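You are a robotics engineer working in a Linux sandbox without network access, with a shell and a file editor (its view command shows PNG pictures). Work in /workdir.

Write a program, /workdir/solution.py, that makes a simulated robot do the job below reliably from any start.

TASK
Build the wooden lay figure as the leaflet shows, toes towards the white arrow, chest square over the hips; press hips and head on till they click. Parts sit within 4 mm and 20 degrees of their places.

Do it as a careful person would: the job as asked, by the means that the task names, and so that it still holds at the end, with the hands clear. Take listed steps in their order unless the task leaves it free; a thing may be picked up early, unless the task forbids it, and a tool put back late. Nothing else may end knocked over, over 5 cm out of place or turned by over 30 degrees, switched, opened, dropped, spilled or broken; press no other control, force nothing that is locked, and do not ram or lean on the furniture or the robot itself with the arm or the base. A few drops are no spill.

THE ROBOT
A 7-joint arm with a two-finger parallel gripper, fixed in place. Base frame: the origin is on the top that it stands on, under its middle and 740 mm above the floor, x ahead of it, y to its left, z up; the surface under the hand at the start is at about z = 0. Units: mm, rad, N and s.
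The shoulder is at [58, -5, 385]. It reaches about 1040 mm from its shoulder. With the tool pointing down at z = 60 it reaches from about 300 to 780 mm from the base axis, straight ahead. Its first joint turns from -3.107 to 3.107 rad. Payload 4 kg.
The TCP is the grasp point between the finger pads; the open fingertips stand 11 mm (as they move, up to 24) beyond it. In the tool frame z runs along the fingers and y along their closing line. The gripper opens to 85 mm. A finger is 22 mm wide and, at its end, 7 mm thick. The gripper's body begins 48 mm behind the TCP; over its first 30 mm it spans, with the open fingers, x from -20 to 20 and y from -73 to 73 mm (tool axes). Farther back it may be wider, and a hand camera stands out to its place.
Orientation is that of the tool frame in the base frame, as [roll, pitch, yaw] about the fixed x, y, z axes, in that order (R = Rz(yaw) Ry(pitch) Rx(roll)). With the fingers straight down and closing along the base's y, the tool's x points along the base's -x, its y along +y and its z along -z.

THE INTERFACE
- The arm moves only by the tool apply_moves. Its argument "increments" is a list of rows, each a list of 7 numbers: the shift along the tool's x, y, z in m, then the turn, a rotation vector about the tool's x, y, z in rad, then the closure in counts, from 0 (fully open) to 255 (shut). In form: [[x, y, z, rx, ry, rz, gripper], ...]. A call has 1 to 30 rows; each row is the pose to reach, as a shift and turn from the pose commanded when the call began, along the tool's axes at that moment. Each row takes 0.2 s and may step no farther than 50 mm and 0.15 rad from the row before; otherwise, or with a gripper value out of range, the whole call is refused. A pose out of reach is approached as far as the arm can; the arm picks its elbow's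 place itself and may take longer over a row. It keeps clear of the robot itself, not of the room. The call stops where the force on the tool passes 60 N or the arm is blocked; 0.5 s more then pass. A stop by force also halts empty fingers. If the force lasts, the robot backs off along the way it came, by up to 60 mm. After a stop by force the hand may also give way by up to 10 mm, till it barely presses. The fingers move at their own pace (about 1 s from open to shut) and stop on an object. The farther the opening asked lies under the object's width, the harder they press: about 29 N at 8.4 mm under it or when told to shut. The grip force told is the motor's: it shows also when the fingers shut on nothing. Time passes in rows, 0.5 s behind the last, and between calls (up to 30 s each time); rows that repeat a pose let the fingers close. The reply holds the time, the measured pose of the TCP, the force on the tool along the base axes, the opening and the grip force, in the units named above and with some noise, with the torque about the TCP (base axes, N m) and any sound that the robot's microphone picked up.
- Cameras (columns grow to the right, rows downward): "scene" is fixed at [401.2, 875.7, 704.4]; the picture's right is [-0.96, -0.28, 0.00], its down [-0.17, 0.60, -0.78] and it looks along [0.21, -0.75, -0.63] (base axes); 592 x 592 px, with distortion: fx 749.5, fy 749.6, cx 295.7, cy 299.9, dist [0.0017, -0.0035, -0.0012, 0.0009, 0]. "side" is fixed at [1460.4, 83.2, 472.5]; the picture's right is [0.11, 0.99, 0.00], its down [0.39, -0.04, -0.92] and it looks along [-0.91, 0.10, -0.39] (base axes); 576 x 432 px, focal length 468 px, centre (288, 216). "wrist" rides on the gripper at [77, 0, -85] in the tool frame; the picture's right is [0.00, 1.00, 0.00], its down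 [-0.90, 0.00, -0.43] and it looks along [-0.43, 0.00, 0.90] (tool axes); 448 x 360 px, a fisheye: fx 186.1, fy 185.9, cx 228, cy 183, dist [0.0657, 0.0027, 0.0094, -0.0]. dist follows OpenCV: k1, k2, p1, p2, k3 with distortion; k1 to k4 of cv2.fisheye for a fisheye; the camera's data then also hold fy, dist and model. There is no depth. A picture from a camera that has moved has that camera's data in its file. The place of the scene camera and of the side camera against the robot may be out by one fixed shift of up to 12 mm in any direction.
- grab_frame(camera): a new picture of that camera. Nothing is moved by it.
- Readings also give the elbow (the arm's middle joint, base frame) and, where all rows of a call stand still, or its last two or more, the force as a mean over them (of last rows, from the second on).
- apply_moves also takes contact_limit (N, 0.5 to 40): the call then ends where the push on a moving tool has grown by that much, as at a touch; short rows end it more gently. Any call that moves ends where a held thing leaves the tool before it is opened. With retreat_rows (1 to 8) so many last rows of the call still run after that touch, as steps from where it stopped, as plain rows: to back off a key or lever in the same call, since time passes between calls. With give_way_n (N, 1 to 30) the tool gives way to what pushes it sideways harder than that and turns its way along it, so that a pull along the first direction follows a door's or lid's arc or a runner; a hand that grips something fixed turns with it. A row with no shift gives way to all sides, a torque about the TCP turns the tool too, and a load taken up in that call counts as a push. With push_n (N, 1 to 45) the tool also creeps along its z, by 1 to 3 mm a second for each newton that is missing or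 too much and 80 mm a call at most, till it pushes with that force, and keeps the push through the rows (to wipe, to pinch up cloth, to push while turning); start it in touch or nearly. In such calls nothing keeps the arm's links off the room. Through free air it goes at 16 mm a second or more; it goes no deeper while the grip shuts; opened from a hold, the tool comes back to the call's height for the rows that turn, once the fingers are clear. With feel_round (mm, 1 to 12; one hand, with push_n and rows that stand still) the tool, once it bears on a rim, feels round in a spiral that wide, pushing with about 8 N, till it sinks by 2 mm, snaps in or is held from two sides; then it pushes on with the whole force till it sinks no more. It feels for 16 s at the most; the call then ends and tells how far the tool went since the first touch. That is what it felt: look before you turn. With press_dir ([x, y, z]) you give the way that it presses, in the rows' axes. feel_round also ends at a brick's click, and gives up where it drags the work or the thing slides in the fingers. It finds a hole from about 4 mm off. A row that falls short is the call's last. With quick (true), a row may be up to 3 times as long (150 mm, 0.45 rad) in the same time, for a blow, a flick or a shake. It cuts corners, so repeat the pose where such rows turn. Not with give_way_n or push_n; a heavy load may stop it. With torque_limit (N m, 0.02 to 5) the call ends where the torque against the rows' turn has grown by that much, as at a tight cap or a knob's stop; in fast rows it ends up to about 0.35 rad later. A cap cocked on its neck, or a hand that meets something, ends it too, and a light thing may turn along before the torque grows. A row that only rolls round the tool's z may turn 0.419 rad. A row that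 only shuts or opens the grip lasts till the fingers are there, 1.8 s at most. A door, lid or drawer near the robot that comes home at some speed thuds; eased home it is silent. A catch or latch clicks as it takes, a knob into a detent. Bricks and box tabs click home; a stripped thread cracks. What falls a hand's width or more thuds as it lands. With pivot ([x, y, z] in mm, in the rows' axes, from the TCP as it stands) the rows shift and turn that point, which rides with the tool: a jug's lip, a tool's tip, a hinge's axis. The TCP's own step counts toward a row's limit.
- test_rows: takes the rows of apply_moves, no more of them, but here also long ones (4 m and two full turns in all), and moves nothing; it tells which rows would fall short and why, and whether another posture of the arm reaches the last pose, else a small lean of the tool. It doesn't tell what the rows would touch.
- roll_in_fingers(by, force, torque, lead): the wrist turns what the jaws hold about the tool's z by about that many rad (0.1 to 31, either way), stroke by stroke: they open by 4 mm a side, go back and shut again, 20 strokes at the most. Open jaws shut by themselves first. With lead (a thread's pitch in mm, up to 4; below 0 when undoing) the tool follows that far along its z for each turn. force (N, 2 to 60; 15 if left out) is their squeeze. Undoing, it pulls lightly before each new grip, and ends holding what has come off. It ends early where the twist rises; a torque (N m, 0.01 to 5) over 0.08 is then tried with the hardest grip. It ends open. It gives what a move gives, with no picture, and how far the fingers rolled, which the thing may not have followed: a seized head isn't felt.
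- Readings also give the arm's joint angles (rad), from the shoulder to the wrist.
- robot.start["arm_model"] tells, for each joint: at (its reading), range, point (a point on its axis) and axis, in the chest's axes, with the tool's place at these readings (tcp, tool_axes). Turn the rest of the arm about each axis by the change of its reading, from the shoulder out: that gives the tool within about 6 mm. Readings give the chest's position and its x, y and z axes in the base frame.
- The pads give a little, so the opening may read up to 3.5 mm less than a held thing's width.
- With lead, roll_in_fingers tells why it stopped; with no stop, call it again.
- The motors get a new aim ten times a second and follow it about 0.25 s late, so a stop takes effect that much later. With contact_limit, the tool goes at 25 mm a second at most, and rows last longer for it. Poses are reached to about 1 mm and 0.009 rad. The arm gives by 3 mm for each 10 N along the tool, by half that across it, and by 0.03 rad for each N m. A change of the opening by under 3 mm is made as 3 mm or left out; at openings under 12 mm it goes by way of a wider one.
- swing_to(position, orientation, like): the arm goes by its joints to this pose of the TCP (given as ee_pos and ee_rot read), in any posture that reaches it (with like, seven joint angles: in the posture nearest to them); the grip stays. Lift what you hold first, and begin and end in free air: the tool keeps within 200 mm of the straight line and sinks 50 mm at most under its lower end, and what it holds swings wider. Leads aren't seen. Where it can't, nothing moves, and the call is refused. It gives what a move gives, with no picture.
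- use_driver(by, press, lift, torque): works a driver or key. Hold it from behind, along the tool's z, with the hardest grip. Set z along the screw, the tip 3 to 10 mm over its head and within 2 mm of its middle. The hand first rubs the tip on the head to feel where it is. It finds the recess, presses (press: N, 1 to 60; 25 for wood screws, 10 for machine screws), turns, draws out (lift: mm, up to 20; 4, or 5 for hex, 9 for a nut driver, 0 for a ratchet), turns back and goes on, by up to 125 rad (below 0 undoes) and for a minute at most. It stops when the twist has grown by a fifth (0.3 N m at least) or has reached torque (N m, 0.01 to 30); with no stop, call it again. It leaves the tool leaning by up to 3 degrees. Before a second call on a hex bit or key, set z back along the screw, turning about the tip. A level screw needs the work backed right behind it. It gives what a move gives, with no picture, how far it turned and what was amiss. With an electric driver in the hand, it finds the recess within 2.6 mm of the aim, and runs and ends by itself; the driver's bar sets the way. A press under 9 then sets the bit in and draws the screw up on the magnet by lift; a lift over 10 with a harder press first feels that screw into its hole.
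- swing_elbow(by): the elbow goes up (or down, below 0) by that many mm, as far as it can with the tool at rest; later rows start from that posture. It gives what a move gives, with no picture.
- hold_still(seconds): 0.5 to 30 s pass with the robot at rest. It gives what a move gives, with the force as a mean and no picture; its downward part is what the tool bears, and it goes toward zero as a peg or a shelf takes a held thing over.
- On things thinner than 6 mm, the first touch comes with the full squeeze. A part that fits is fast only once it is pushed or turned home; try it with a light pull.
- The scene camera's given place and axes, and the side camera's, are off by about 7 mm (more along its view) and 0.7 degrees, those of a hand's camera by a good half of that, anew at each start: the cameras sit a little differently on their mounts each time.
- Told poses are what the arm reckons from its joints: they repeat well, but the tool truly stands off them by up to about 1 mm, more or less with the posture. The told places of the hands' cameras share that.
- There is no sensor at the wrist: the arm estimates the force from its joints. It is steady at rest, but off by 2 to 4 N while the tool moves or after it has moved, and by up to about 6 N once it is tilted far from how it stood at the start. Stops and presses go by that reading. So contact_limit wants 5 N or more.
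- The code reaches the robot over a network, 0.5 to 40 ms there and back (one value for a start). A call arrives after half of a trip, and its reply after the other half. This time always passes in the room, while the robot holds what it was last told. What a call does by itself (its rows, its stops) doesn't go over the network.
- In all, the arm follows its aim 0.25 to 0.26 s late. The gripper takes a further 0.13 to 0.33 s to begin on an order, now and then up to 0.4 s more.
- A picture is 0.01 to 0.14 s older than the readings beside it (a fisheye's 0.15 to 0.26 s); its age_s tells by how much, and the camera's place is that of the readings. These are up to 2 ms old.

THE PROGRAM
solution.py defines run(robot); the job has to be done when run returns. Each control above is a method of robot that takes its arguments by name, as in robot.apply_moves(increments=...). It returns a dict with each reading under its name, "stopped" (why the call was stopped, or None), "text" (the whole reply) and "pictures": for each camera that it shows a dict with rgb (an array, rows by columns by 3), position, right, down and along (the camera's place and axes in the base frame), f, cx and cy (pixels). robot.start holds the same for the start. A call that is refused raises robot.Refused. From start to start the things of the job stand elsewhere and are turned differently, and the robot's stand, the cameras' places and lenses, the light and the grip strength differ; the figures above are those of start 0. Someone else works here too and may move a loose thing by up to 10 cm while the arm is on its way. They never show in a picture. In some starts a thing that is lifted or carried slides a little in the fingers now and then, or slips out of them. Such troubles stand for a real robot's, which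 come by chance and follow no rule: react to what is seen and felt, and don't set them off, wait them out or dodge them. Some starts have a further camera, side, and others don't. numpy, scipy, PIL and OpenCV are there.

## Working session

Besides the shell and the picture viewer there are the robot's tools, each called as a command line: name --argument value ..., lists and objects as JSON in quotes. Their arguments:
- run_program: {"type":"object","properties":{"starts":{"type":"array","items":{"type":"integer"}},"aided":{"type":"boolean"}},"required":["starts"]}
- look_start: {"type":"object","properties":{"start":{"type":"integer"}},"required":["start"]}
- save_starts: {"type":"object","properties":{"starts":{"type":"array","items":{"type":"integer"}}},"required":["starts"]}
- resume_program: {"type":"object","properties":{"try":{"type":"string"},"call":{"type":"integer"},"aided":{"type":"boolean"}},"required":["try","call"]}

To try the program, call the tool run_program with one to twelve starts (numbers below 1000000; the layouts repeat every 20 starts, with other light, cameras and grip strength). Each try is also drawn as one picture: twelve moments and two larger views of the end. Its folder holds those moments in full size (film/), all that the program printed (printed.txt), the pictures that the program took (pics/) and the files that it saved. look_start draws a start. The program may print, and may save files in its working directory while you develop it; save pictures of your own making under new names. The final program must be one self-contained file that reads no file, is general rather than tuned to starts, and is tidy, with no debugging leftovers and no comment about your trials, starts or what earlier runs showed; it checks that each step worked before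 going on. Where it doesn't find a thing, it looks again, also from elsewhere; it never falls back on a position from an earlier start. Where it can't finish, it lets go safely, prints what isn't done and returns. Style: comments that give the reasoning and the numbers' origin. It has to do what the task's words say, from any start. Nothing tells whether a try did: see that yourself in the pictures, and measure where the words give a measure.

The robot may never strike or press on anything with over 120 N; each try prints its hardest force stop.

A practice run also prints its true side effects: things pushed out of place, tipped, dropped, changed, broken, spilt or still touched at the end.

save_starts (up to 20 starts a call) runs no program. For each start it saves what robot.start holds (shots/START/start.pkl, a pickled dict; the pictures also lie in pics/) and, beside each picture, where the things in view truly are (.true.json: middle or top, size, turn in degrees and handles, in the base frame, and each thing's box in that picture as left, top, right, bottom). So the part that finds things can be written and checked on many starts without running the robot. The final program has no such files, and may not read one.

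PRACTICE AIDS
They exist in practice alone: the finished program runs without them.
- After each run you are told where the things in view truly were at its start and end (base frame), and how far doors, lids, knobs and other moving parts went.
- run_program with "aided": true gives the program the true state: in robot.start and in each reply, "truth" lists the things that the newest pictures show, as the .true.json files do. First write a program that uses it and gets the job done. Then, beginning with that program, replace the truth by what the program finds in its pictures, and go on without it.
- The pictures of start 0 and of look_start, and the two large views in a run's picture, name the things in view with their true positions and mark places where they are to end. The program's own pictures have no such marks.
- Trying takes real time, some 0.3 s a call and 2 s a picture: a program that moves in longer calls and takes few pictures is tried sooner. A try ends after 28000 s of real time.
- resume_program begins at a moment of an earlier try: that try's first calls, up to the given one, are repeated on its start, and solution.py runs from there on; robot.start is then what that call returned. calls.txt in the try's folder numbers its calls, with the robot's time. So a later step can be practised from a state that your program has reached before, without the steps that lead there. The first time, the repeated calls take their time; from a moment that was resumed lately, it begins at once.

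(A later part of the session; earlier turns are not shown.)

View /workdir/runs/029_start124/film.png

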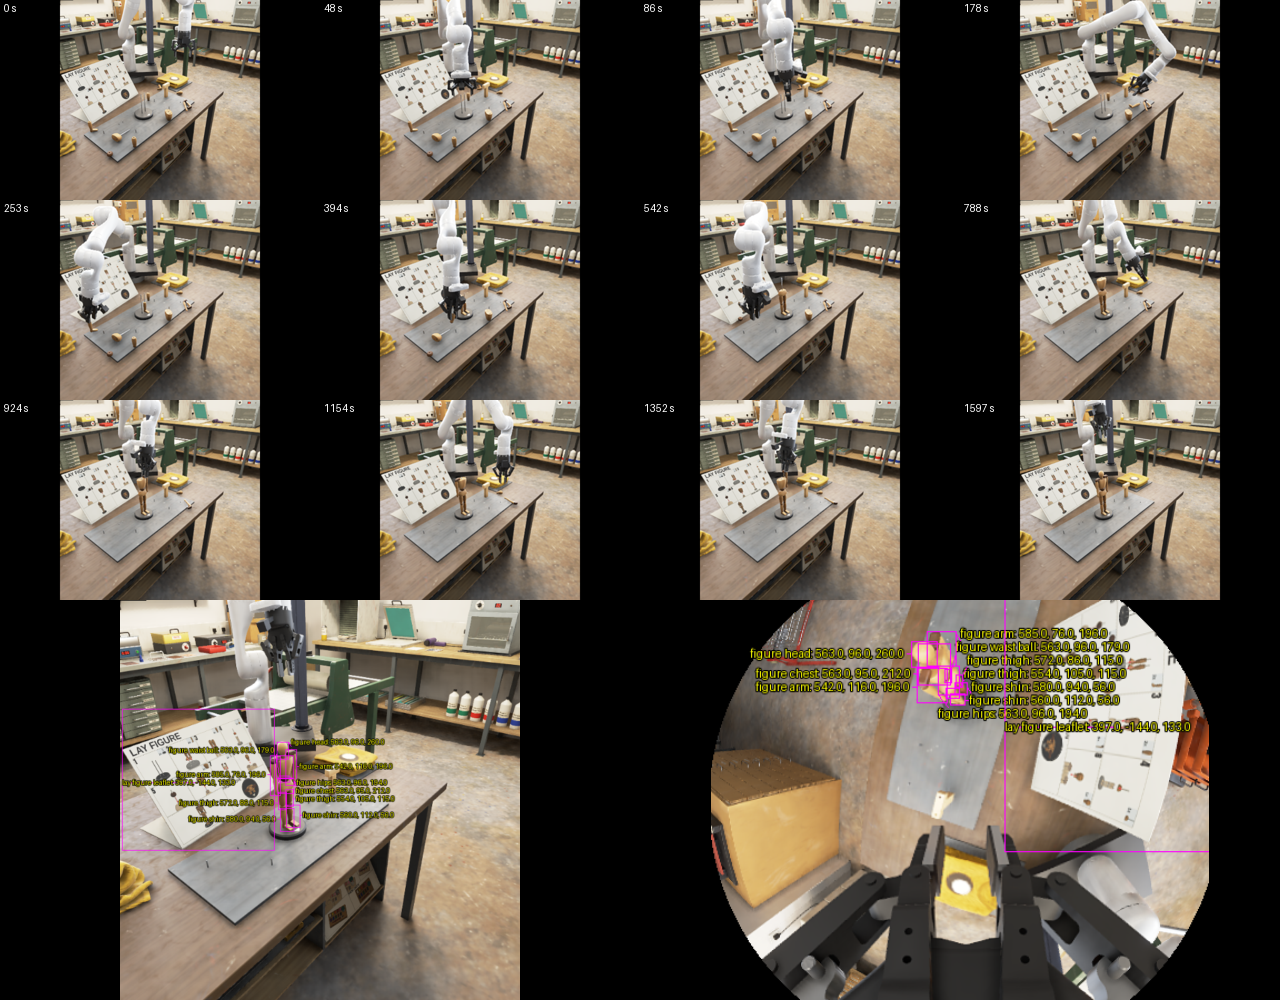

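run_program --starts '[130,131,132,133,134,135,136,137,138,139]'

```text
start 130: the program ran to its end; ended at 854 s after 598 calls; force stops 0; side effects: none; picture: runs/030_start130/film.png
truly, at the start (base frame, mm): figure shin middle [661.0, 198.0, 9.0], turned -178.0 degrees; figure thigh middle [532.0, 176.0, 37.0], turned -12.0 degrees; figure shin middle [493.0, 507.0, 40.0], turned 121.0 degrees; figure thigh middle [632.0, 515.0, 28.0], turned -31.0 degrees; figure waist ball middle [582.0, 66.0, 17.0], turned -133.0 degrees; figure chest middle [566.0, 315.0, 34.0], turned -111.0 degrees; figure arm middle [381.0, 578.0, 15.0], turned 102.0 degrees; figure arm middle [465.0, 716.0, 6.0], turned -85.0 degrees; figure hips middle [386.0, 200.0, 19.0], turned 144.0 degrees; figure head middle [501.0, 665.0, 21.0], turned -161.0 degrees; figure stand middle [465.0, 370.0, 80.0], turned 90.0 degrees; lay figure board middle [485.0, 370.0, 55.0], turned 90.0 degrees; yellow t-shirt middle [314.0, -101.0, 32.0], its own corners (two of the hem, then the upper outer ends) [[300.0, -16.0, 2.0], [318.0, -93.0, 1.0], [216.0, -149.0, 1.0], [388.0, -44.0, 1.0]], the middle of its top edge [287.0, -191.0, 2.0], 21% lying open
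truly, at the end (base frame, mm): figure shin middle [476.0, 383.0, 56.0], turned 92.0 degrees; figure thigh middle [465.0, 358.0, 115.0], turned 60.0 degrees; figure shin middle [475.0, 357.0, 56.0], turned 90.0 degrees; figure thigh middle [466.0, 383.0, 115.0], turned -150.0 degrees; figure waist ball middle [465.0, 370.0, 179.0], turned 123.0 degrees; figure chest middle [465.0, 370.0, 212.0], turned -88.0 degrees; figure arm middle [465.0, 399.0, 196.0], turned 89.0 degrees; figure arm middle [465.0, 716.0, 6.0], turned -85.0 degrees; figure hips middle [465.0, 370.0, 194.0], turned 90.0 degrees; figure head middle [500.0, 665.0, 22.0], turned -161.0 degrees; lay figure leaflet middle [168.0, 370.0, 133.0], turned 78.0 degrees
truly, parts that move: brown mailer right front ear turns from 90 (shut) to 0 (open) degrees: -0 at the start, -0 to -0 on the way, -0 at the end
Setback: the ball does not lie as was thought.
Setback: there is no clear way for the arm.
Setback: there is no clear way for the arm.
Setback: there is no clear way for the arm.
Setback: there is no clear way for the arm.
Setback: there is no clear way for the arm.
Not done: arm not put on; head not put on.

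start 131: the program ran to its end; ended at 986 s after 696 calls; force stops 0; side effects: none; picture: runs/030_start131/film.png
truly, at the start (base frame, mm): figure shin middle [556.0, 218.0, 40.0], turned -78.0 degrees; figure thigh middle [367.0, 105.0, 37.0], turned -31.0 degrees; figure shin middle [268.0, 303.0, 9.0], turned -2.0 degrees; figure thigh middle [312.0, 438.0, 37.0], turned 124.0 degrees; figure waist ball middle [499.0, 122.0, 17.0], turned -85.0 degrees; figure chest middle [529.0, 493.0, 34.0], turned 177.0 degrees; figure arm middle [394.0, 620.0, 15.0], turned -41.0 degrees; figure arm middle [327.0, 675.0, 14.0], turned -45.0 degrees; figure hips middle [355.0, 269.0, 19.0], turned 107.0 degrees; figure head middle [486.0, 707.0, 21.0], turned -28.0 degrees; figure stand middle [415.0, 420.0, 80.0], turned 90.0 degrees; lay figure board middle [435.0, 420.0, 55.0], turned 90.0 degrees; lay figure leaflet middle [115.0, 479.0, 133.0], turned 92.0 degrees
truly, at the end (base frame, mm): figure shin middle [427.0, 408.0, 56.0], turned 89.0 degrees; figure thigh middle [417.0, 434.0, 115.0], turned 15.0 degrees; figure shin middle [427.0, 435.0, 56.0], turned 96.0 degrees; figure thigh middle [416.0, 408.0, 115.0], turned -28.0 degrees; figure waist ball middle [416.0, 421.0, 179.0], turned -27.0 degrees; figure chest middle [417.0, 421.0, 212.0], turned 87.0 degrees; figure arm middle [415.0, 391.0, 196.0], turned -94.0 degrees; figure arm middle [419.0, 450.0, 196.0], turned 81.0 degrees; figure hips middle [416.0, 421.0, 194.0], turned 90.0 degrees; figure head middle [416.0, 422.0, 260.0], turned -72.0 degrees; figure stand middle [416.0, 421.0, 80.0], turned 90.0 degrees
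Setback: the arm does not lie as was thought.
Setback: something has been moved.
The figure is built.

start 132: the program ran to its end; ended at 1123 s after 784 calls; force stops 0; side effects: none; picture: runs/030_start132/film.png
truly, at the start (base frame, mm): figure shin middle [780.0, 35.0, 40.0], turned -115.0 degrees; figure thigh middle [733.0, -5.0, 37.0], turned 69.0 degrees; figure shin middle [220.0, 202.0, 9.0], turned -126.0 degrees; figure thigh middle [641.0, -6.0, 37.0], turned 83.0 degrees; figure waist ball middle [756.0, -66.0, 17.0], turned 83.0 degrees; figure chest middle [656.0, 194.0, 34.0], turned -42.0 degrees; figure arm middle [477.0, 424.0, 13.0], turned 176.0 degrees; figure arm middle [598.0, 310.0, 6.0], turned -131.0 degrees; figure hips middle [650.0, -154.0, 15.0], turned 35.0 degrees; figure head middle [343.0, 384.0, 12.0], turned 10.0 degrees; lay figure leaflet middle [417.0, -138.0, 133.0], turned 134.0 degrees
truly, at the end (base frame, mm): figure shin middle [561.0, 112.0, 56.0], turned 134.0 degrees; figure thigh middle [554.0, 105.0, 115.0], turned -101.0 degrees; figure shin middle [579.0, 94.0, 56.0], turned 133.0 degrees; figure thigh middle [572.0, 86.0, 115.0], turned -66.0 degrees; figure waist ball middle [563.0, 96.0, 179.0], turned -48.0 degrees; figure chest middle [563.0, 95.0, 212.0], turned -44.0 degrees; figure arm middle [542.0, 116.0, 196.0], turned 137.0 degrees; figure arm middle [584.0, 75.0, 196.0], turned -43.0 degrees; figure hips middle [563.0, 96.0, 194.0], turned 135.0 degrees; figure head middle [563.0, 96.0, 260.0], turned -104.0 degrees; figure stand middle [563.0, 96.0, 80.0], turned 135.0 degrees; lay figure leaflet middle [417.0, -138.0, 133.0], turned 134.0 degrees; lay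 figure board middle [576.0, 110.0, 55.0], turned 135.0 degrees
The figure is built.

start 133: the program ran to its end; ended at 1217 s after 860 calls; force stops 0; side effects: none; picture: runs/030_start133/film.png
truly, at the start (base frame, mm): figure shin middle [663.0, -134.0, 40.0], turned 1.0 degrees; figure thigh middle [742.0, -136.0, 37.0], turned -162.0 degrees; figure shin middle [560.0, -23.0, 40.0], turned 122.0 degrees; figure thigh middle [685.0, 65.0, 37.0], turned -122.0 degrees; figure waist ball middle [872.0, -71.0, 8.0], turned -20.0 degrees; figure chest middle [614.0, 229.0, 34.0], turned 102.0 degrees; figure arm middle [267.0, 221.0, 14.0], turned 104.0 degrees; figure arm middle [513.0, 354.0, 11.0], turned -113.0 degrees; figure hips middle [597.0, -63.0, 23.0], turned -140.0 degrees; figure head middle [319.0, 359.0, 12.0], turned 87.0 degrees; lay figure leaflet middle [395.0, -160.0, 133.0], turned 119.0 degrees; figure stand middle [562.0, 96.0, 80.0], turned 135.0 degrees; lay figure board middle [576.0, 110.0, 55.0], turned 135.0 degrees; yellow t-shirt middle [789.0, -344.0, 32.0], its own corners (two of the hem, then the upper outer ends) [[718.0, -294.0, 2.0], [786.0, -335.0, 1.0], [753.0, -447.0, 1.0], [801.0, -251.0, 1.0]], the middle of its top edge [833.0, -427.0, 2.0], 21% lying open
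truly, at the end (base frame, mm): figure shin middle [580.0, 94.0, 56.0], turned 128.0 degrees; figure thigh middle [554.0, 105.0, 115.0], turned 137.0 degrees; figure shin middle [561.0, 113.0, 56.0], turned 135.0 degrees; figure thigh middle [572.0, 87.0, 115.0], turned 35.0 degrees; figure waist ball middle [562.0, 96.0, 179.0], turned 116.0 degrees; figure chest middle [562.0, 96.0, 212.0], turned 137.0 degrees; figure arm middle [541.0, 116.0, 196.0], turned 137.0 degrees; figure arm middle [584.0, 76.0, 196.0], turned -42.0 degrees; figure hips middle [563.0, 96.0, 194.0], turned 136.0 degrees; figure head middle [563.0, 96.0, 259.0], turned -103.0 degrees; figure stand middle [563.0, 96.0, 80.0], turned 135.0 degrees; lay figure board middle [576.0, 110.0, 55.0], turned 135.0 degrees
Setback: a swing ended early (the held thing left the tool; the commanded pose is now the measured one).
Setback: the shin slipped out of the fingers.
The figure is built.

start 134: the program ran to its end; ended at 1016 s after 705 calls; force stops 0; side effects: none; picture: runs/030_start134/film.png
truly, at the start (base frame, mm): figure shin middle [385.0, 80.0, 40.0], turned 63.0 degrees; figure thigh middle [412.0, 155.0, 37.0], turned -102.0 degrees; figure shin middle [390.0, 419.0, 40.0], turned 61.0 degrees; figure thigh middle [326.0, 383.0, 37.0], turned -137.0 degrees; figure waist ball middle [400.0, 17.0, 17.0], turned -99.0 degrees; figure chest middle [542.0, 231.0, 34.0], turned -21.0 degrees; figure arm middle [299.0, 493.0, 15.0], turned 5.0 degrees; figure arm middle [366.0, 475.0, 15.0], turned 72.0 degrees; figure hips middle [528.0, 114.0, 19.0], turned 7.0 degrees; figure head middle [474.0, 662.0, 12.0], turned -3.0 degrees; lay figure leaflet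 middle [141.0, 376.0, 133.0], turned 92.0 degrees; figure stand middle [415.0, 320.0, 80.0], turned 90.0 degrees; lay figure board middle [435.0, 320.0, 55.0], turned 90.0 degrees
truly, at the end (base frame, mm): figure shin middle [426.0, 333.0, 56.0], turned 91.0 degrees; figure thigh middle [415.0, 308.0, 115.0], turned -14.0 degrees; figure shin middle [426.0, 308.0, 56.0], turned 91.0 degrees; figure thigh middle [416.0, 334.0, 115.0], turned -33.0 degrees; figure waist ball middle [416.0, 320.0, 179.0], turned -13.0 degrees; figure chest middle [416.0, 320.0, 212.0], turned 89.0 degrees; figure arm middle [417.0, 349.0, 196.0], turned 85.0 degrees; figure arm middle [415.0, 291.0, 196.0], turned -94.0 degrees; figure hips middle [415.0, 320.0, 194.0], turned -91.0 degrees; figure head middle [415.0, 321.0, 259.0], turned -91.0 degrees; figure stand middle [415.0, 320.0, 80.0], turned 90.0 degrees; lay figure leaflet middle [141.0, 376.0, 133.0], turned 92.0 degrees; lay figure board middle [435.0, 320.0, 55.0], turned 90.0 degrees
Setback: the arm does not lie as was thought.
The figure is built.

start 135: the program ran to its end; ended at 1232 s after 866 calls; force stops 0; side effects: none; picture: runs/030_start135/film.png
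truly, at the start (base frame, mm): figure shin middle [363.0, 128.0, 40.0], turned 71.0 degrees; figure thigh middle [645.0, 141.0, 28.0], turned -83.0 degrees; figure shin middle [362.0, 302.0, 40.0], turned -127.0 degrees; figure thigh middle [455.0, 477.0, 37.0], turned 118.0 degrees; figure waist ball middle [579.0, 79.0, 17.0], turned -115.0 degrees; figure chest middle [617.0, 385.0, 34.0], turned -26.0 degrees; figure arm middle [601.0, 699.0, 14.0], turned -32.0 degrees; figure arm middle [397.0, 568.0, 15.0], turned 56.0 degrees; figure hips middle [371.0, 198.0, 14.0], turned 97.0 degrees; figure head middle [520.0, 671.0, 21.0], turned 3.0 degrees; lay figure leaflet middle [162.0, 397.0, 133.0], turned 88.0 degrees; figure stand middle [465.0, 370.0, 80.0], turned 90.0 degrees; lay figure board middle [485.0, 370.0, 55.0], turned 90.0 degrees
truly, at the end (base frame, mm): figure shin middle [477.0, 383.0, 56.0], turned 92.0 degrees; figure thigh middle [466.0, 356.0, 115.0], turned 98.0 degrees; figure shin middle [477.0, 356.0, 56.0], turned 90.0 degrees; figure thigh middle [466.0, 383.0, 115.0], turned -136.0 degrees; figure waist ball middle [466.0, 369.0, 179.0], turned 68.0 degrees; figure chest middle [466.0, 369.0, 212.0], turned -93.0 degrees; figure arm middle [465.0, 340.0, 196.0], turned -93.0 degrees; figure arm middle [468.0, 398.0, 196.0], turned 87.0 degrees; figure hips middle [466.0, 370.0, 194.0], turned 91.0 degrees; figure head middle [466.0, 369.0, 260.0], turned -45.0 degrees; lay figure leaflet middle [162.0, 397.0, 133.0], turned 88.0 degrees
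truly, parts that move: brown mailer left front ear turns from 90 (shut) to 0 (open) degrees: -0 at the start, -0 to -0 on the way, -0 at the end; brown mailer right front ear turns from 90 (shut) to 0 (open) degrees: -0 at the start, -0 to -0 on the way, -0 at the end; brown mailer front wall turns from 90 (shut) to 0 (open) degrees: 0 at the start, 0 to 0 on the way, 0 at the end
Setback: the fingers did not get hold of the arm.
Setback: the fingers did not get hold of the arm.
Setback: the arm slipped out of the fingers.
Setback: the head slipped out of the fingers.
The figure is built.

start 136: the program ran to its end; ended at 1367 s after 942 calls; force stops 0; side effects: none; picture: runs/030_start136/film.png
truly, at the start (base frame, mm): figure shin middle [583.0, 146.0, 40.0], turned -36.0 degrees; figure thigh middle [602.0, 57.0, 37.0], turned 163.0 degrees; figure shin middle [528.0, 515.0, 40.0], turned -155.0 degrees; figure thigh middle [586.0, 492.0, 37.0], turned -65.0 degrees; figure waist ball middle [530.0, 147.0, 17.0], turned -103.0 degrees; figure chest middle [585.0, 338.0, 34.0], turned -174.0 degrees; figure arm middle [308.0, 666.0, 6.0], turned -6.0 degrees; figure arm middle [401.0, 680.0, 15.0], turned 16.0 degrees; figure hips middle [620.0, 229.0, 14.0], turned -107.0 degrees; figure head middle [475.0, 633.0, 21.0], turned 147.0 degrees; figure stand middle [465.0, 370.0, 80.0], turned 90.0 degrees; lay figure leaflet middle [181.0, 363.0, 133.0], turned 100.0 degrees; lay figure board middle [485.0, 370.0, 55.0], turned 90.0 degrees
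truly, at the end (base frame, mm): figure shin middle [476.0, 358.0, 56.0], turned 91.0 degrees; figure thigh middle [465.0, 358.0, 115.0], turned -94.0 degrees; figure shin middle [476.0, 383.0, 56.0], turned 91.0 degrees; figure thigh middle [465.0, 383.0, 115.0], turned 126.0 degrees; figure waist ball middle [465.0, 370.0, 179.0], turned -87.0 degrees; figure chest middle [465.0, 370.0, 212.0], turned -91.0 degrees; figure arm middle [466.0, 399.0, 196.0], turned 90.0 degrees; figure arm middle [465.0, 341.0, 196.0], turned -92.0 degrees; figure hips middle [466.0, 370.0, 194.0], turned 90.0 degrees; figure head middle [466.0, 370.0, 260.0], turned -90.0 degrees; lay figure leaflet middle [181.0, 363.0, 133.0], turned 100.0 degrees; figure stand middle [466.0, 370.0, 80.0], turned 90.0 degrees; lay figure board middle [485.0, 370.0, 55.0], turned 90.0 degrees
truly, parts that move: brown mailer right front ear turns from 90 (shut) to 0 (open) degrees: -0 at the start, -0 to -0 on the way, -0 at the end; brown mailer front wall turns from 90 (shut) to 0 (open) degrees: 0 at the start, 0 to 0 on the way, 0 at the end; brown mailer left front ear turns from 90 (shut) to 0 (open) degrees: -0 at the start, -0 to -0 on the way, -0 at the end
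Setback: there is no clear way for the arm.
Setback: the arm slipped out of the fingers.
Setback: the arm does not lie as was thought.
Setback: the fingers did not get hold of the head.
The figure is built.

start 137: the program ran to its end; ended at 1288 s after 949 calls; force stops 0; side effects: none; picture: runs/030_start137/film.png
truly, at the start (base frame, mm): figure shin middle [679.0, 69.0, 9.0], turned 2.0 degrees; figure thigh middle [434.0, -102.0, 28.0], turned -100.0 degrees; figure shin middle [588.0, 393.0, 40.0], turned 86.0 degrees; figure thigh middle [356.0, 267.0, 37.0], turned 81.0 degrees; figure waist ball middle [482.0, -28.0, 17.0], turned 174.0 degrees; figure chest middle [600.0, 224.0, 34.0], turned -104.0 degrees; figure arm middle [580.0, 444.0, 15.0], turned -121.0 degrees; figure arm middle [622.0, 507.0, 15.0], turned -164.0 degrees; figure hips middle [636.0, 23.0, 15.0], turned 52.0 degrees; figure head middle [496.0, 581.0, 21.0], turned 27.0 degrees; yellow t-shirt middle [314.0, -201.0, 32.0], its own corners (two of the hem, then the upper outer ends) [[300.0, -116.0, 2.0], [318.0, -193.0, 1.0], [216.0, -249.0, 1.0], [388.0, -144.0, 1.0]], the middle of its top edge [286.0, -291.0, 2.0], 21% lying open
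truly, at the end (base frame, mm): figure shin middle [475.0, 258.0, 56.0], turned 89.0 degrees; figure thigh middle [464.0, 257.0, 115.0], turned -11.0 degrees; figure shin middle [475.0, 283.0, 56.0], turned 90.0 degrees; figure thigh middle [465.0, 283.0, 115.0], turned -26.0 degrees; figure waist ball middle [465.0, 271.0, 179.0], turned -93.0 degrees; figure chest middle [465.0, 271.0, 212.0], turned -90.0 degrees; figure arm middle [466.0, 300.0, 196.0], turned 85.0 degrees; figure arm middle [465.0, 242.0, 196.0], turned -88.0 degrees; figure hips middle [465.0, 270.0, 194.0], turned -90.0 degrees; figure head middle [465.0, 270.0, 260.0], turned -73.0 degrees; lay figure leaflet middle [169.0, 387.0, 133.0], turned 92.0 degrees
Setback: the arm does not lie as was thought.
Setback: the arm does not lie as was thought.
The figure is built.

start 138: the program ran to its end; ended at 1022 s after 741 calls; force stops 0; side effects: none; picture: runs/030_start138/film.png
truly, at the start (base frame, mm): figure shin middle [774.0, 61.0, 40.0], turned 130.0 degrees; figure thigh middle [730.0, -3.0, 37.0], turned -100.0 degrees; figure shin middle [444.0, 141.0, 40.0], turned -104.0 degrees; figure thigh middle [660.0, 24.0, 37.0], turned 16.0 degrees; figure waist ball middle [795.0, -56.0, 17.0], turned -175.0 degrees; figure chest middle [720.0, 155.0, 34.0], turned 23.0 degrees; figure arm middle [450.0, 247.0, 15.0], turned -158.0 degrees; figure arm middle [394.0, 194.0, 15.0], turned 97.0 degrees; figure hips middle [851.0, 82.0, 14.0], turned 112.0 degrees; figure head middle [365.0, 430.0, 13.0], turned -63.0 degrees; lay figure leaflet middle [488.0, -150.0, 133.0], turned 135.0 degrees; figure stand middle [562.0, 96.0, 80.0], turned 135.0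 degrees; yellow t-shirt middle [789.0, -344.0, 32.0], its own corners (two of the hem, then the upper outer ends) [[718.0, -294.0, 2.0], [786.0, -335.0, 1.0], [753.0, -447.0, 1.0], [801.0, -251.0, 1.0]], the middle of its top edge [833.0, -427.0, 2.0], 21% lying open; lay figure board middle [576.0, 110.0, 55.0], turned 135.0 degrees
truly, at the end (base frame, mm): figure shin middle [562.0, 112.0, 56.0], turned 133.0 degrees; figure thigh middle [554.0, 105.0, 115.0], turned 65.0 degrees; figure shin middle [580.0, 95.0, 56.0], turned 134.0 degrees; figure thigh middle [572.0, 87.0, 115.0], turned 153.0 degrees; figure waist ball middle [563.0, 97.0, 179.0], turned 106.0 degrees; figure chest middle [563.0, 96.0, 212.0], turned 135.0 degrees; figure arm middle [584.0, 76.0, 196.0], turned -44.0 degrees; figure arm middle [542.0, 117.0, 196.0], turned 135.0 degrees; figure hips middle [563.0, 96.0, 194.0], turned 134.0 degrees; figure head middle [563.0, 98.0, 260.0], turned 121.0 degrees; figure stand middle [563.0, 96.0, 80.0], turned 134.0 degrees; lay figure board middle [576.0, 110.0, 55.0], turned 135.0 degrees; lay figure leaflet middle [488.0, -150.0, 133.0], turned 135.0 degrees
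truly, parts that move: brown mailer right front ear turns from 90 (shut) to 0 (open) degrees: -0 at the start, -0 to -0 on the way, -0 at the end; brown mailer right inner wall turns from 90 (shut) to 0 (open) degrees: -0 at the start, -0 to -0 on the way, -0 at the end; brown mailer front wall turns from 90 (shut) to 0 (open) degrees: 0 at the start, 0 to 0 on the way, 0 at the end; brown mailer left front ear turns from 90 (shut) to 0 (open) degrees: -0 at the start, -0 to -0 on the way, -0 at the end
The figure is built.

start 139: the program ran to its end; ended at 1504 s after 1027 calls; force stops 0; side effects: none; picture: runs/030_start139/film.png
truly, at the start (base frame, mm): figure shin middle [753.0, 72.0, 40.0], turned 57.0 degrees; figure thigh middle [698.0, -60.0, 37.0], turned 28.0 degrees; figure shin middle [566.0, -73.0, 40.0], turned -68.0 degrees; figure thigh middle [604.0, 293.0, 28.0], turned 104.0 degrees; figure waist ball middle [739.0, -37.0, 17.0], turned 124.0 degrees; figure chest middle [689.0, 126.0, 34.0], turned -150.0 degrees; figure arm middle [476.0, 374.0, 15.0], turned 15.0 degrees; figure arm middle [543.0, 370.0, 6.0], turned -142.0 degrees; figure hips middle [735.0, -195.0, 14.0], turned -130.0 degrees; figure head middle [391.0, 368.0, 21.0], turned 41.0 degrees; figure stand middle [562.0, 96.0, 80.0], turned 135.0 degrees; lay figure board middle [576.0, 110.0, 55.0], turned 135.0 degrees; lay figure leaflet middle [382.0, -139.0, 133.0], turned 142.0 degrees
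truly, at the end (base frame, mm): figure shin middle [579.0, 95.0, 56.0], turned 134.0 degrees; figure thigh middle [553.0, 106.0, 115.0], turned 77.0 degrees; figure shin middle [561.0, 113.0, 56.0], turned 133.0 degrees; figure thigh middle [571.0, 88.0, 115.0], turned -123.0 degrees; figure waist ball middle [562.0, 97.0, 179.0], turned -96.0 degrees; figure chest middle [562.0, 96.0, 212.0], turned -47.0 degrees; figure arm middle [582.0, 75.0, 196.0], turned -46.0 degrees; figure arm middle [542.0, 117.0, 196.0], turned 137.0 degrees; figure hips middle [562.0, 97.0, 194.0], turned 135.0 degrees; figure head middle [562.0, 97.0, 260.0], turned 90.0 degrees; figure stand middle [562.0, 97.0, 80.0], turned 135.0 degrees; lay figure leaflet middle [382.0, -139.0, 133.0], turned 142.0 degrees; lay figure board middle [576.0, 110.0, 55.0], turned 135.0 degrees
truly, parts that move: brown mailer right front ear turns from 90 (shut) to 0 (open) degrees: -0 at the start, -0 to -0 on the way, -0 at the end; brown mailer front wall turns from 90 (shut) to 0 (open) degrees: 0 at the start, 0 to 0 on the way, 0 at the end; brown mailer right inner wall turns from 90 (shut) to 0 (open) degrees: -0 at the start, -0 to -0 on the way, -0 at the end; brown mailer right outer wall turns from 90 (shut) to 0 (open) degrees: -0 at the start, -0 to -0 on the way, -0 at the end
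Setback: the arm did not find its way in.
Setback: something has been moved.
The figure is built.
```

```bash
cd /workdir; tail -n 30 runs/030_start130/calls.txt | cut -c1-260; ls runs/030_start130/pics | tail -n 12; grep -n "no clear way" -B45 -A25 src/*.py | cut -d- -f2- | cut -c1-170 | head -220
```

```text
569 786.7 s hold_still
570 786.8 s grab_frame
571 788.2 s apply_moves
572 789.2 s hold_still
573 789.3 s grab_frame
574 790.4 s apply_moves
575 791.4 s hold_still
576 791.4 s grab_frame
577 802.5 s apply_moves
578 806.6 s swing_to
579 807.6 s hold_still
580 807.6 s grab_frame
581 816.4 s apply_moves
582 817.2 s swing_to
583 818.2 s hold_still
584 818.2 s grab_frame
585 826.4 s apply_moves
586 827.1 s swing_to
587 828.1 s hold_still
588 828.1 s grab_frame
589 836.9 s apply_moves
590 837.6 s swing_to
591 838.6 s hold_still
592 838.6 s grab_frame
593 846.8 s apply_moves
594 847.5 s swing_to
595 848.5 s hold_still
596 848.5 s grab_frame
597 851.8 s swing_to
598 854.2 s swing_to
623_wrist.json
623_wrist.png
628_wrist.json
628_wrist.png
632_wrist.json
632_wrist.png
636_wrist.json
636_wrist.png
640_wrist.json
640_wrist.png
645_wrist.json
645_wrist.png
315-                plan = self.planner(seat.part, vacant).direct(seat.part.pose, seat.hover, patience=THOROUGH)
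316-        if plan:
317-            return plan
318-        # Failing that, the part is brought into the open; the less the fingers have to swivel it, the better.
319-        self.unrest += 0.2
320-        for skew in SKEWS:
321-            for part in parts:
322-                plan = self.bring_out(part, skew) or self.make_room(part, skew)
323-                if plan:
324-                    return plan
325-        # Perhaps it does not lie as was thought: it is searched for anew.
326-        for part in parts:
327-            self.watch.lose(part)
328-        self.watch.to_search = True
329-        raise Trouble(f"there is no way to take the {kind}" if parts else f"the {kind} is nowhere to be seen")
330-
331-    def bring_out(self, part, skew, without=()):
332-        """A plan that sets the part down at a roomy spot: properly if that can be, else tilted as it lies now."""
333-        if all(other in without for other in self.cover(part)):
334-            for rests, drop in ((safe_rests(part.kind), 0), ([grounded(part.kind, part.pose)], 4)):
335-                spots = parking(self.room, part, rests)
336-                if len(spots):
337-                    plan = self.planner(part, [Place(spots, drop=drop)], without).direct(part.pose, skew=skew)
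338-                    if plan:
339-                        return plan
340-        return None
341-
342-    def make_room(self, part, skew):
343-        """A plan that takes away the loose part which covers this one, or is most in the hand's way to it."""
344-        crowd = [other for other in self.watch.loose
345-                 if other is not part and np.linalg.norm(other.middle - part.middle) < 200]
346-        then = crowd and self.bring_out(part, skew, crowd)
347-        if not then:
348-            return None
349-        hand = part.pose @ then.pick.reach, swept(then.pick.opening)
350-        other = min(self.cover(part) or crowd, key=lambda other: self.room.gap(*hand, other.cloud(), 100))
351-        return next(filter(None, (self.bring_out(other, skew) for skew in SKEWS)), None)
352-
353-    # ---- Taking ----
354-
355-    def go(self, posture):
356-        """Swing the arm to a posture by a clear way."""
357-        self.driver.get_clear()
358-        route = self.driver.route(posture, detours=300)
359-        if route is None:
src/m_job.py:360:            raise Trouble("there is no clear way for the arm")
361-        self.driver.swing(route)
362-
363-    def bring(self, kind):
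364-        """Move one part: into its seat, or to where it can be taken for that."""
365-        plan = self.choose(kind)
366-        note("PLAN", plan.part.kind, type(plan.put.place).__name__, desc(plan))
367-        self.approach(plan)
368-        self.take(plan)
369-        self.deliver(plan.put)
370-
371-    def approach(self, plan):
372-        """Come to BACK_OFF behind the grasp, and see from there just where the part is."""
373-        driver, watch, part, before = self.driver, self.watch, plan.part, plan.part.pose
374-        seat = next((seat for seat in self.figure.filled if seat.part is part), None)
375-        driver.get_clear()
376-        driver.grip(plan.pick.opening)
377-        if not seat:
378-            # Someone may have moved things, so the hand looks before it goes down among them.
379-            back = part.pose @ plan.pick.reach @ shift(-BACK_OFF * Z)
380-            above = driver.track(plan.pick.posture, [shift(Z * height) @ back for height in (40, 80)])
381-            route = above is not None and driver.route(above[-1])
382-            if route:
383-                driver.swing(route)
384-                watch.roll_call([driver.look()])
385-        if watch.to_search:
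```

View /workdir/runs/030_start130/film.png

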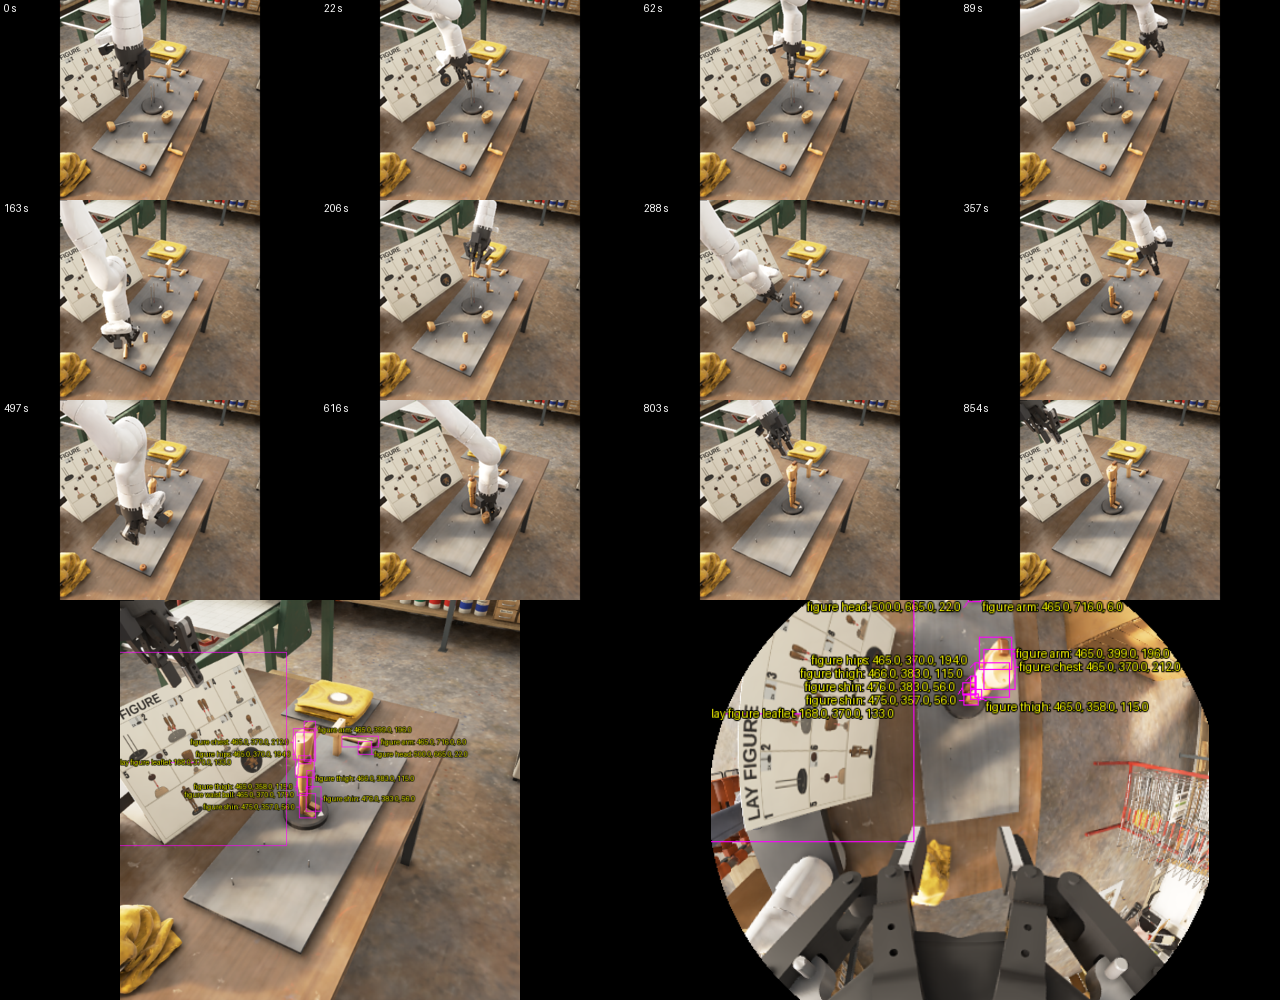

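```bash
cd /workdir; cat src/g_drive.py
```

```text
# --------------------------------------------------------------------------
# Moving
# --------------------------------------------------------------------------

def closure_for(width):
    """The closure in counts that gives this opening: 0 is 85 mm, 255 is shut."""
    return int(np.clip(round((85.1 - width) / 0.332), 0, 255))


class Driver:
    """Moves the arm clear of what the room holds, works the fingers and takes pictures."""

    CLEAR = 10.0  # mm kept round the hand and its load on the way between places

    def __init__(self, robot):
        self.robot, self.reading = robot, robot.start
        self.kin = Kinematics(robot.start)
        self.room = Room(self.kin)
        self.mountings = {camera: Mounting() for camera in ("wrist", "scene")}
        self.closure, self.clicked, self.random = 0, False, np.random.default_rng(0)
        self.load = None  # the held part, with its pose in the tool frame
        self.view = None  # the wrist camera's last picture
        self.aim, self.drift = self.told, np.eye(4)

    @property
    def joints(self):
        return np.array(self.reading["joint angles"], float)

    @property
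    def width(self):
        return float(self.reading["gripper_width"])

    @property
    def told(self):
        return frame(Rotation.from_euler("xyz", self.reading["ee_rot"]).as_matrix(), self.reading["ee_pos"])

    @property
    def tool(self):
        """The tool's pose. The camera's told place is the finer reading, so the last picture trims it."""
        return self.told @ self.drift

    def clearance(self, poses, points, enough=20.0, too_close=-np.inf):
        """Least distance (up to enough) of the hand and its load at these poses from the points and the table."""
        solids = [(poses, hand_boxes(self.width))]
        if self.load:
            solids.append((poses @ self.load.pose, self.load.shape.boxes))
        for solid in solids:
            enough = min(enough, self.room.floor_gap(*solid))
            if enough > too_close:
                enough = self.room.gap(*solid, points, enough, too_close)
        return enough

    def call(self, control, **arguments):
        """Work one of the robot's controls; keep the readings, and whether a click was heard."""
        self.reading = control(**arguments)
        self.clicked |= bool(re.search(r"^heard:.*(click|snap)", self.reading["text"], re.MULTILINE))

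    def rest(self):
        self.call(self.robot.hold_still, seconds=0.5)

    def look(self, camera="wrist"):
        """A picture, after a rest that is longer than a picture's age."""
        self.rest()
        picture = self.robot.grab_frame(camera=camera)["pictures"][camera]
        if camera != "wrist":
            return View(picture, self.mountings[camera])
        self.mountings[camera].tell(inv(self.told) @ told_place(picture))
        self.view = View(picture, self.mountings[camera], self.width)
        self.drift = inv(self.told) @ self.view.tool
        if self.load:
            self.view.carried = [Body(self.load.kind, self.view.tool @ self.load.pose)]
        return self.view

    def grip(self, width):
        self.closure = closure_for(width)
        self.move(np.zeros((1, 6)))

    def move(self, rows, **options):
        """Run rows of (shift in mm, turn); tells whether something stopped them."""
        increments = [[*map(float, row[:3] / 1000), *map(float, row[3:]), self.closure] for row in rows]
        self.call(self.robot.apply_moves, increments=increments, **options)
        stopped = self.reading["stopped"] is not None
        self.aim = self.aim @ frame(turn(rows[-1][3:])[:3, :3], rows[-1][:3])
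        # Rows count from the commanded pose, which the arm follows in steps of 1 mm and 0.009 rad.
        # Keeping track of it saves adding that error twice; after a stop it is no longer known.
        miss = inv(self.aim) @ self.told
        if stopped or "push_n" in options or np.linalg.norm(miss[:3, 3]) > 2.5 or np.linalg.norm(rotvec(miss)) > 0.025:
            self.aim = self.told
        return stopped

    def glide(self, goal, step=30.0, **options):
        """A straight move with rows of at most step mm; tells whether something stopped it."""
        way = inv(self.aim @ self.drift) @ goal
        way = np.concatenate([way[:3, 3], rotvec(way)])
        # A row may turn by 0.15 rad at most, and a call may have 30 rows.
        count = int(np.clip(np.ceil(max(np.linalg.norm(way[:3]) / step, np.linalg.norm(way[3:]) / 0.12)), 1, 30))
        return self.move(np.outer(np.arange(1, count + 1) / count, way), **options)

    def nudge(self, offset, **options):
        """A straight move by this offset (base axes) from where the tool is aimed."""
        return self.glide(shift(offset) @ self.aim @ self.drift, **options)

    def push_down(self, most, far=6.5):
        """Press with a growing force till a click is heard, the force is most or the tool sank far; then ease off.

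        The arm gives twice as much along the tool as across it, so a leaning tool has to aim
        that much more along itself, or it would shove the loose stand aside.
        """
        start, idle = self.told, self.reading["force"][2]
        way = np.append(unit(-start[2, :3] * [1, 1, 2]), np.zeros(3))
        sent = sunk = 0.0
        while not self.clicked and self.reading["force"][2] - idle < most and sunk < far and sent < 16:
            self.move([way])
            sent, sunk = sent + 1, (inv(start) @ self.told)[:3, 3] @ way[:3]
            note("  push", sent, sunk, self.reading["force"][2] - idle, self.clicked)
        self.move([-(sent - sunk + 0.3) * way])
        self.aim = self.told

    def get_clear(self):
        """Rise gently till the hand is clear of everything, as a route needs it to be."""
        for _ in range(6):
            if self.clearance(self.tool, self.room.points()) > 3 or self.nudge(20 * Z, contact_limit=10):
                return

    def can_glide(self, ways, points, margin):
        """Whether the straight moves (from, to) are clear, and the arm can follow the first."""
        poses = np.array([between(*way, share) for way in ways for share in (0.2, 0.4, 0.7, 1)])
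        if self.clearance(poses, points, margin + 1, margin) <= margin:
            return False
        postures = self.track(self.joints, poses[[1, 3]])
        return postures is not None and self.room.arm_gap(postures, points) > 8

    def track(self, q, poses):
        """The postures that follow the poses from q on, or None where the arm can't."""
        postures = []
        for goal in poses:
            found, arrived = self.kin.solve(goal, q)
            if not arrived[0] or np.abs(found[0] - q).max() > 1.0:
                return None
            q = found[0]
            postures.append(q)
        return np.array(postures)

    def free(self, a, b, points, margin):
        """Whether the swing from posture a to b is clear."""
        ends = self.kin.forward([a, (a + b) / 2, b])[0]
        way = np.linalg.norm(np.diff(ends[:, :3, 3], axis=0), axis=1).sum()
        q = np.linspace(a, b, int(max(way / 12, np.abs(a - b).max() / 0.08)) + 2)
        return (self.room.arm_gap(q, points) > margin
                and self.clearance(self.kin.forward(q)[0], points, margin + 1, margin) > margin)

    def route(self, goal, detours=0):
        """Postures to swing through to reach the posture goal: straight, or over what is in the way.

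        Failing that, so many detours by way of a random posture are tried.
        """
        points, ends = self.room.points(), np.array([self.joints, goal])
        poses = self.kin.forward(ends)[0]
        # An end that is itself close to something sets the margin for the leg that touches it.
        margins = [min(self.CLEAR, 0.7 * self.clearance(T, points)) for T in poses]
        if margins[1] < 1.0:
            return None
        if min(margins) > 0.6 * self.CLEAR and self.free(*ends, points, min(margins)):
            return [goal]
        ups, downs, margin = [[ends[0]]], [[goal]], min(self.CLEAR, 1.4 * max(margins))
        for height in sorted({*(poses[:, 2, 3].max() + 40, poses[:, 2, 3].min() + 60), 200, 290, 380, 470}):
            up, down = (self.climb(q, T, height, points, own) for q, T, own in zip(ends, poses, margins))
            if up and down and self.free(up[-1], down[-1], points, margin):
                return up[1:] + down[::-1]
            ups.append(up or ups[-1]), downs.append(down or downs[-1])
        # A swing that folds the wrist over dips on its way; leaning the shoulder back at half way lifts it.
        for _ in range(detours):
            up, down = (legs[self.random.integers(len(legs))] for legs in (ups, downs))
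            over = (up[-1] + down[-1]) / 2 + self.random.normal(-0.4 * np.eye(7)[1], 0.3)
            if self.kin.strain(over) < 2 and all(self.free(leg[-1], over, points, margin) for leg in (up, down)):
                return up[1:] + [over] + down[::-1]
        return None

    def climb(self, q, T, height, points, margin):
        """A clear way from posture q up to a TCP height: straight up, slanting, or first out from under something."""
        rise = height - T[2, 3]
        if rise < 5:
            return [q]
        inward = -unit(T[:3, 3] * [1, 1, 0])
        ways = [[way / way[2] * rise] for way in (Z, Z + 0.6 * inward, Z - 0.5 * T[:3, 2], Z - 0.6 * inward)]
        asides = [far * heading(k * np.pi / 4) for far in (30, 70) for k in range(8)]
        ways += [[aside, aside + rise * Z] for aside in asides]
        for way in ways:
            leg = [q]
            for a, b in zip([0 * Z] + way, way):
                end = self.track(leg[-1], [shift(a + (b - a) * s) @ T for s in (0.33, 0.67, 1)])
                if end is None or not self.free(leg[-1], end[-1], points, margin):
                    break
                leg.append(end[-1])
            else:
                return leg
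        return None

    def swing(self, route):
        """Swing through the postures, in steps that keep well within a swing's limits (200 mm aside, 50 down)."""
        for goal in route:
            begin = self.joints
            if np.abs(goal - begin).max() < 0.004:
                continue
            for count in range(int(np.ceil(np.abs(goal - begin).max() / 1.3)), 30):
                q = np.linspace(begin, goal, 2 * count + 1)
                spots = self.kin.forward(q)[0][:, :3, 3]
                bow = spots[1::2] - (spots[:-1:2] + spots[2::2]) / 2
                if np.linalg.norm(bow, axis=1).max() < 100 and bow[:, 2].min() > -30:
                    break
            for posture in q[2::2]:
                self.swing_to(posture)

    def swing_to(self, posture):
        """One swing; where the robot refuses it, the same way in halves."""
        T = self.kin.forward(posture)[0][0]
        try:
            self.call(self.robot.swing_to, position=T[:3, 3].tolist(), orientation=roll_pitch_yaw(T),
                      like=posture.tolist())
        except self.robot.Refused as refusal:
            if np.abs(posture - self.joints).max() < 0.15:
                self.kin.refused.append(posture)
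                raise Trouble(f"the robot refused a swing ({refusal})") from None
            self.swing_to((self.joints + posture) / 2)
            self.swing_to(posture)
        self.aim = T
        if self.reading["stopped"] or np.linalg.norm(self.tool[:3, 3] - T[:3, 3]) > 10:
            self.aim = self.told
            raise Trouble(f"a swing ended early ({self.reading['stopped']})")

    def effort(self, q):
        """What speaks against postures: the way there, and their strain."""
        return 0.3 * np.abs(q - self.joints) @ [1.5, 1.5, 0.7, 1, 0.6, 0.8, 0.4] + self.kin.strain(q)

    def go_to_any(self, choices, tries=12):
        """Swing to the best of the (cost, tool pose) choices that is clear and in reach; tells if one was."""
        self.get_clear()
        points, found = self.room.points(), []
        for cost, T in sorted(choices, key=lambda choice: choice[0]):
            if len(found) >= tries or (found and cost > min(found)[0]):
                break
            if self.clearance(T, points, 20, self.CLEAR) > 1.5 * self.CLEAR:
                q = self.kin.postures(T)
                if len(q):
                    efforts = self.effort(q)
                    found.append((cost + efforts.min(), q[efforts.argmin()].tolist()))
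        for _, q in sorted(found):
            route = self.route(np.array(q))
            if route:
                self.swing(route)
                return True
        return False
```

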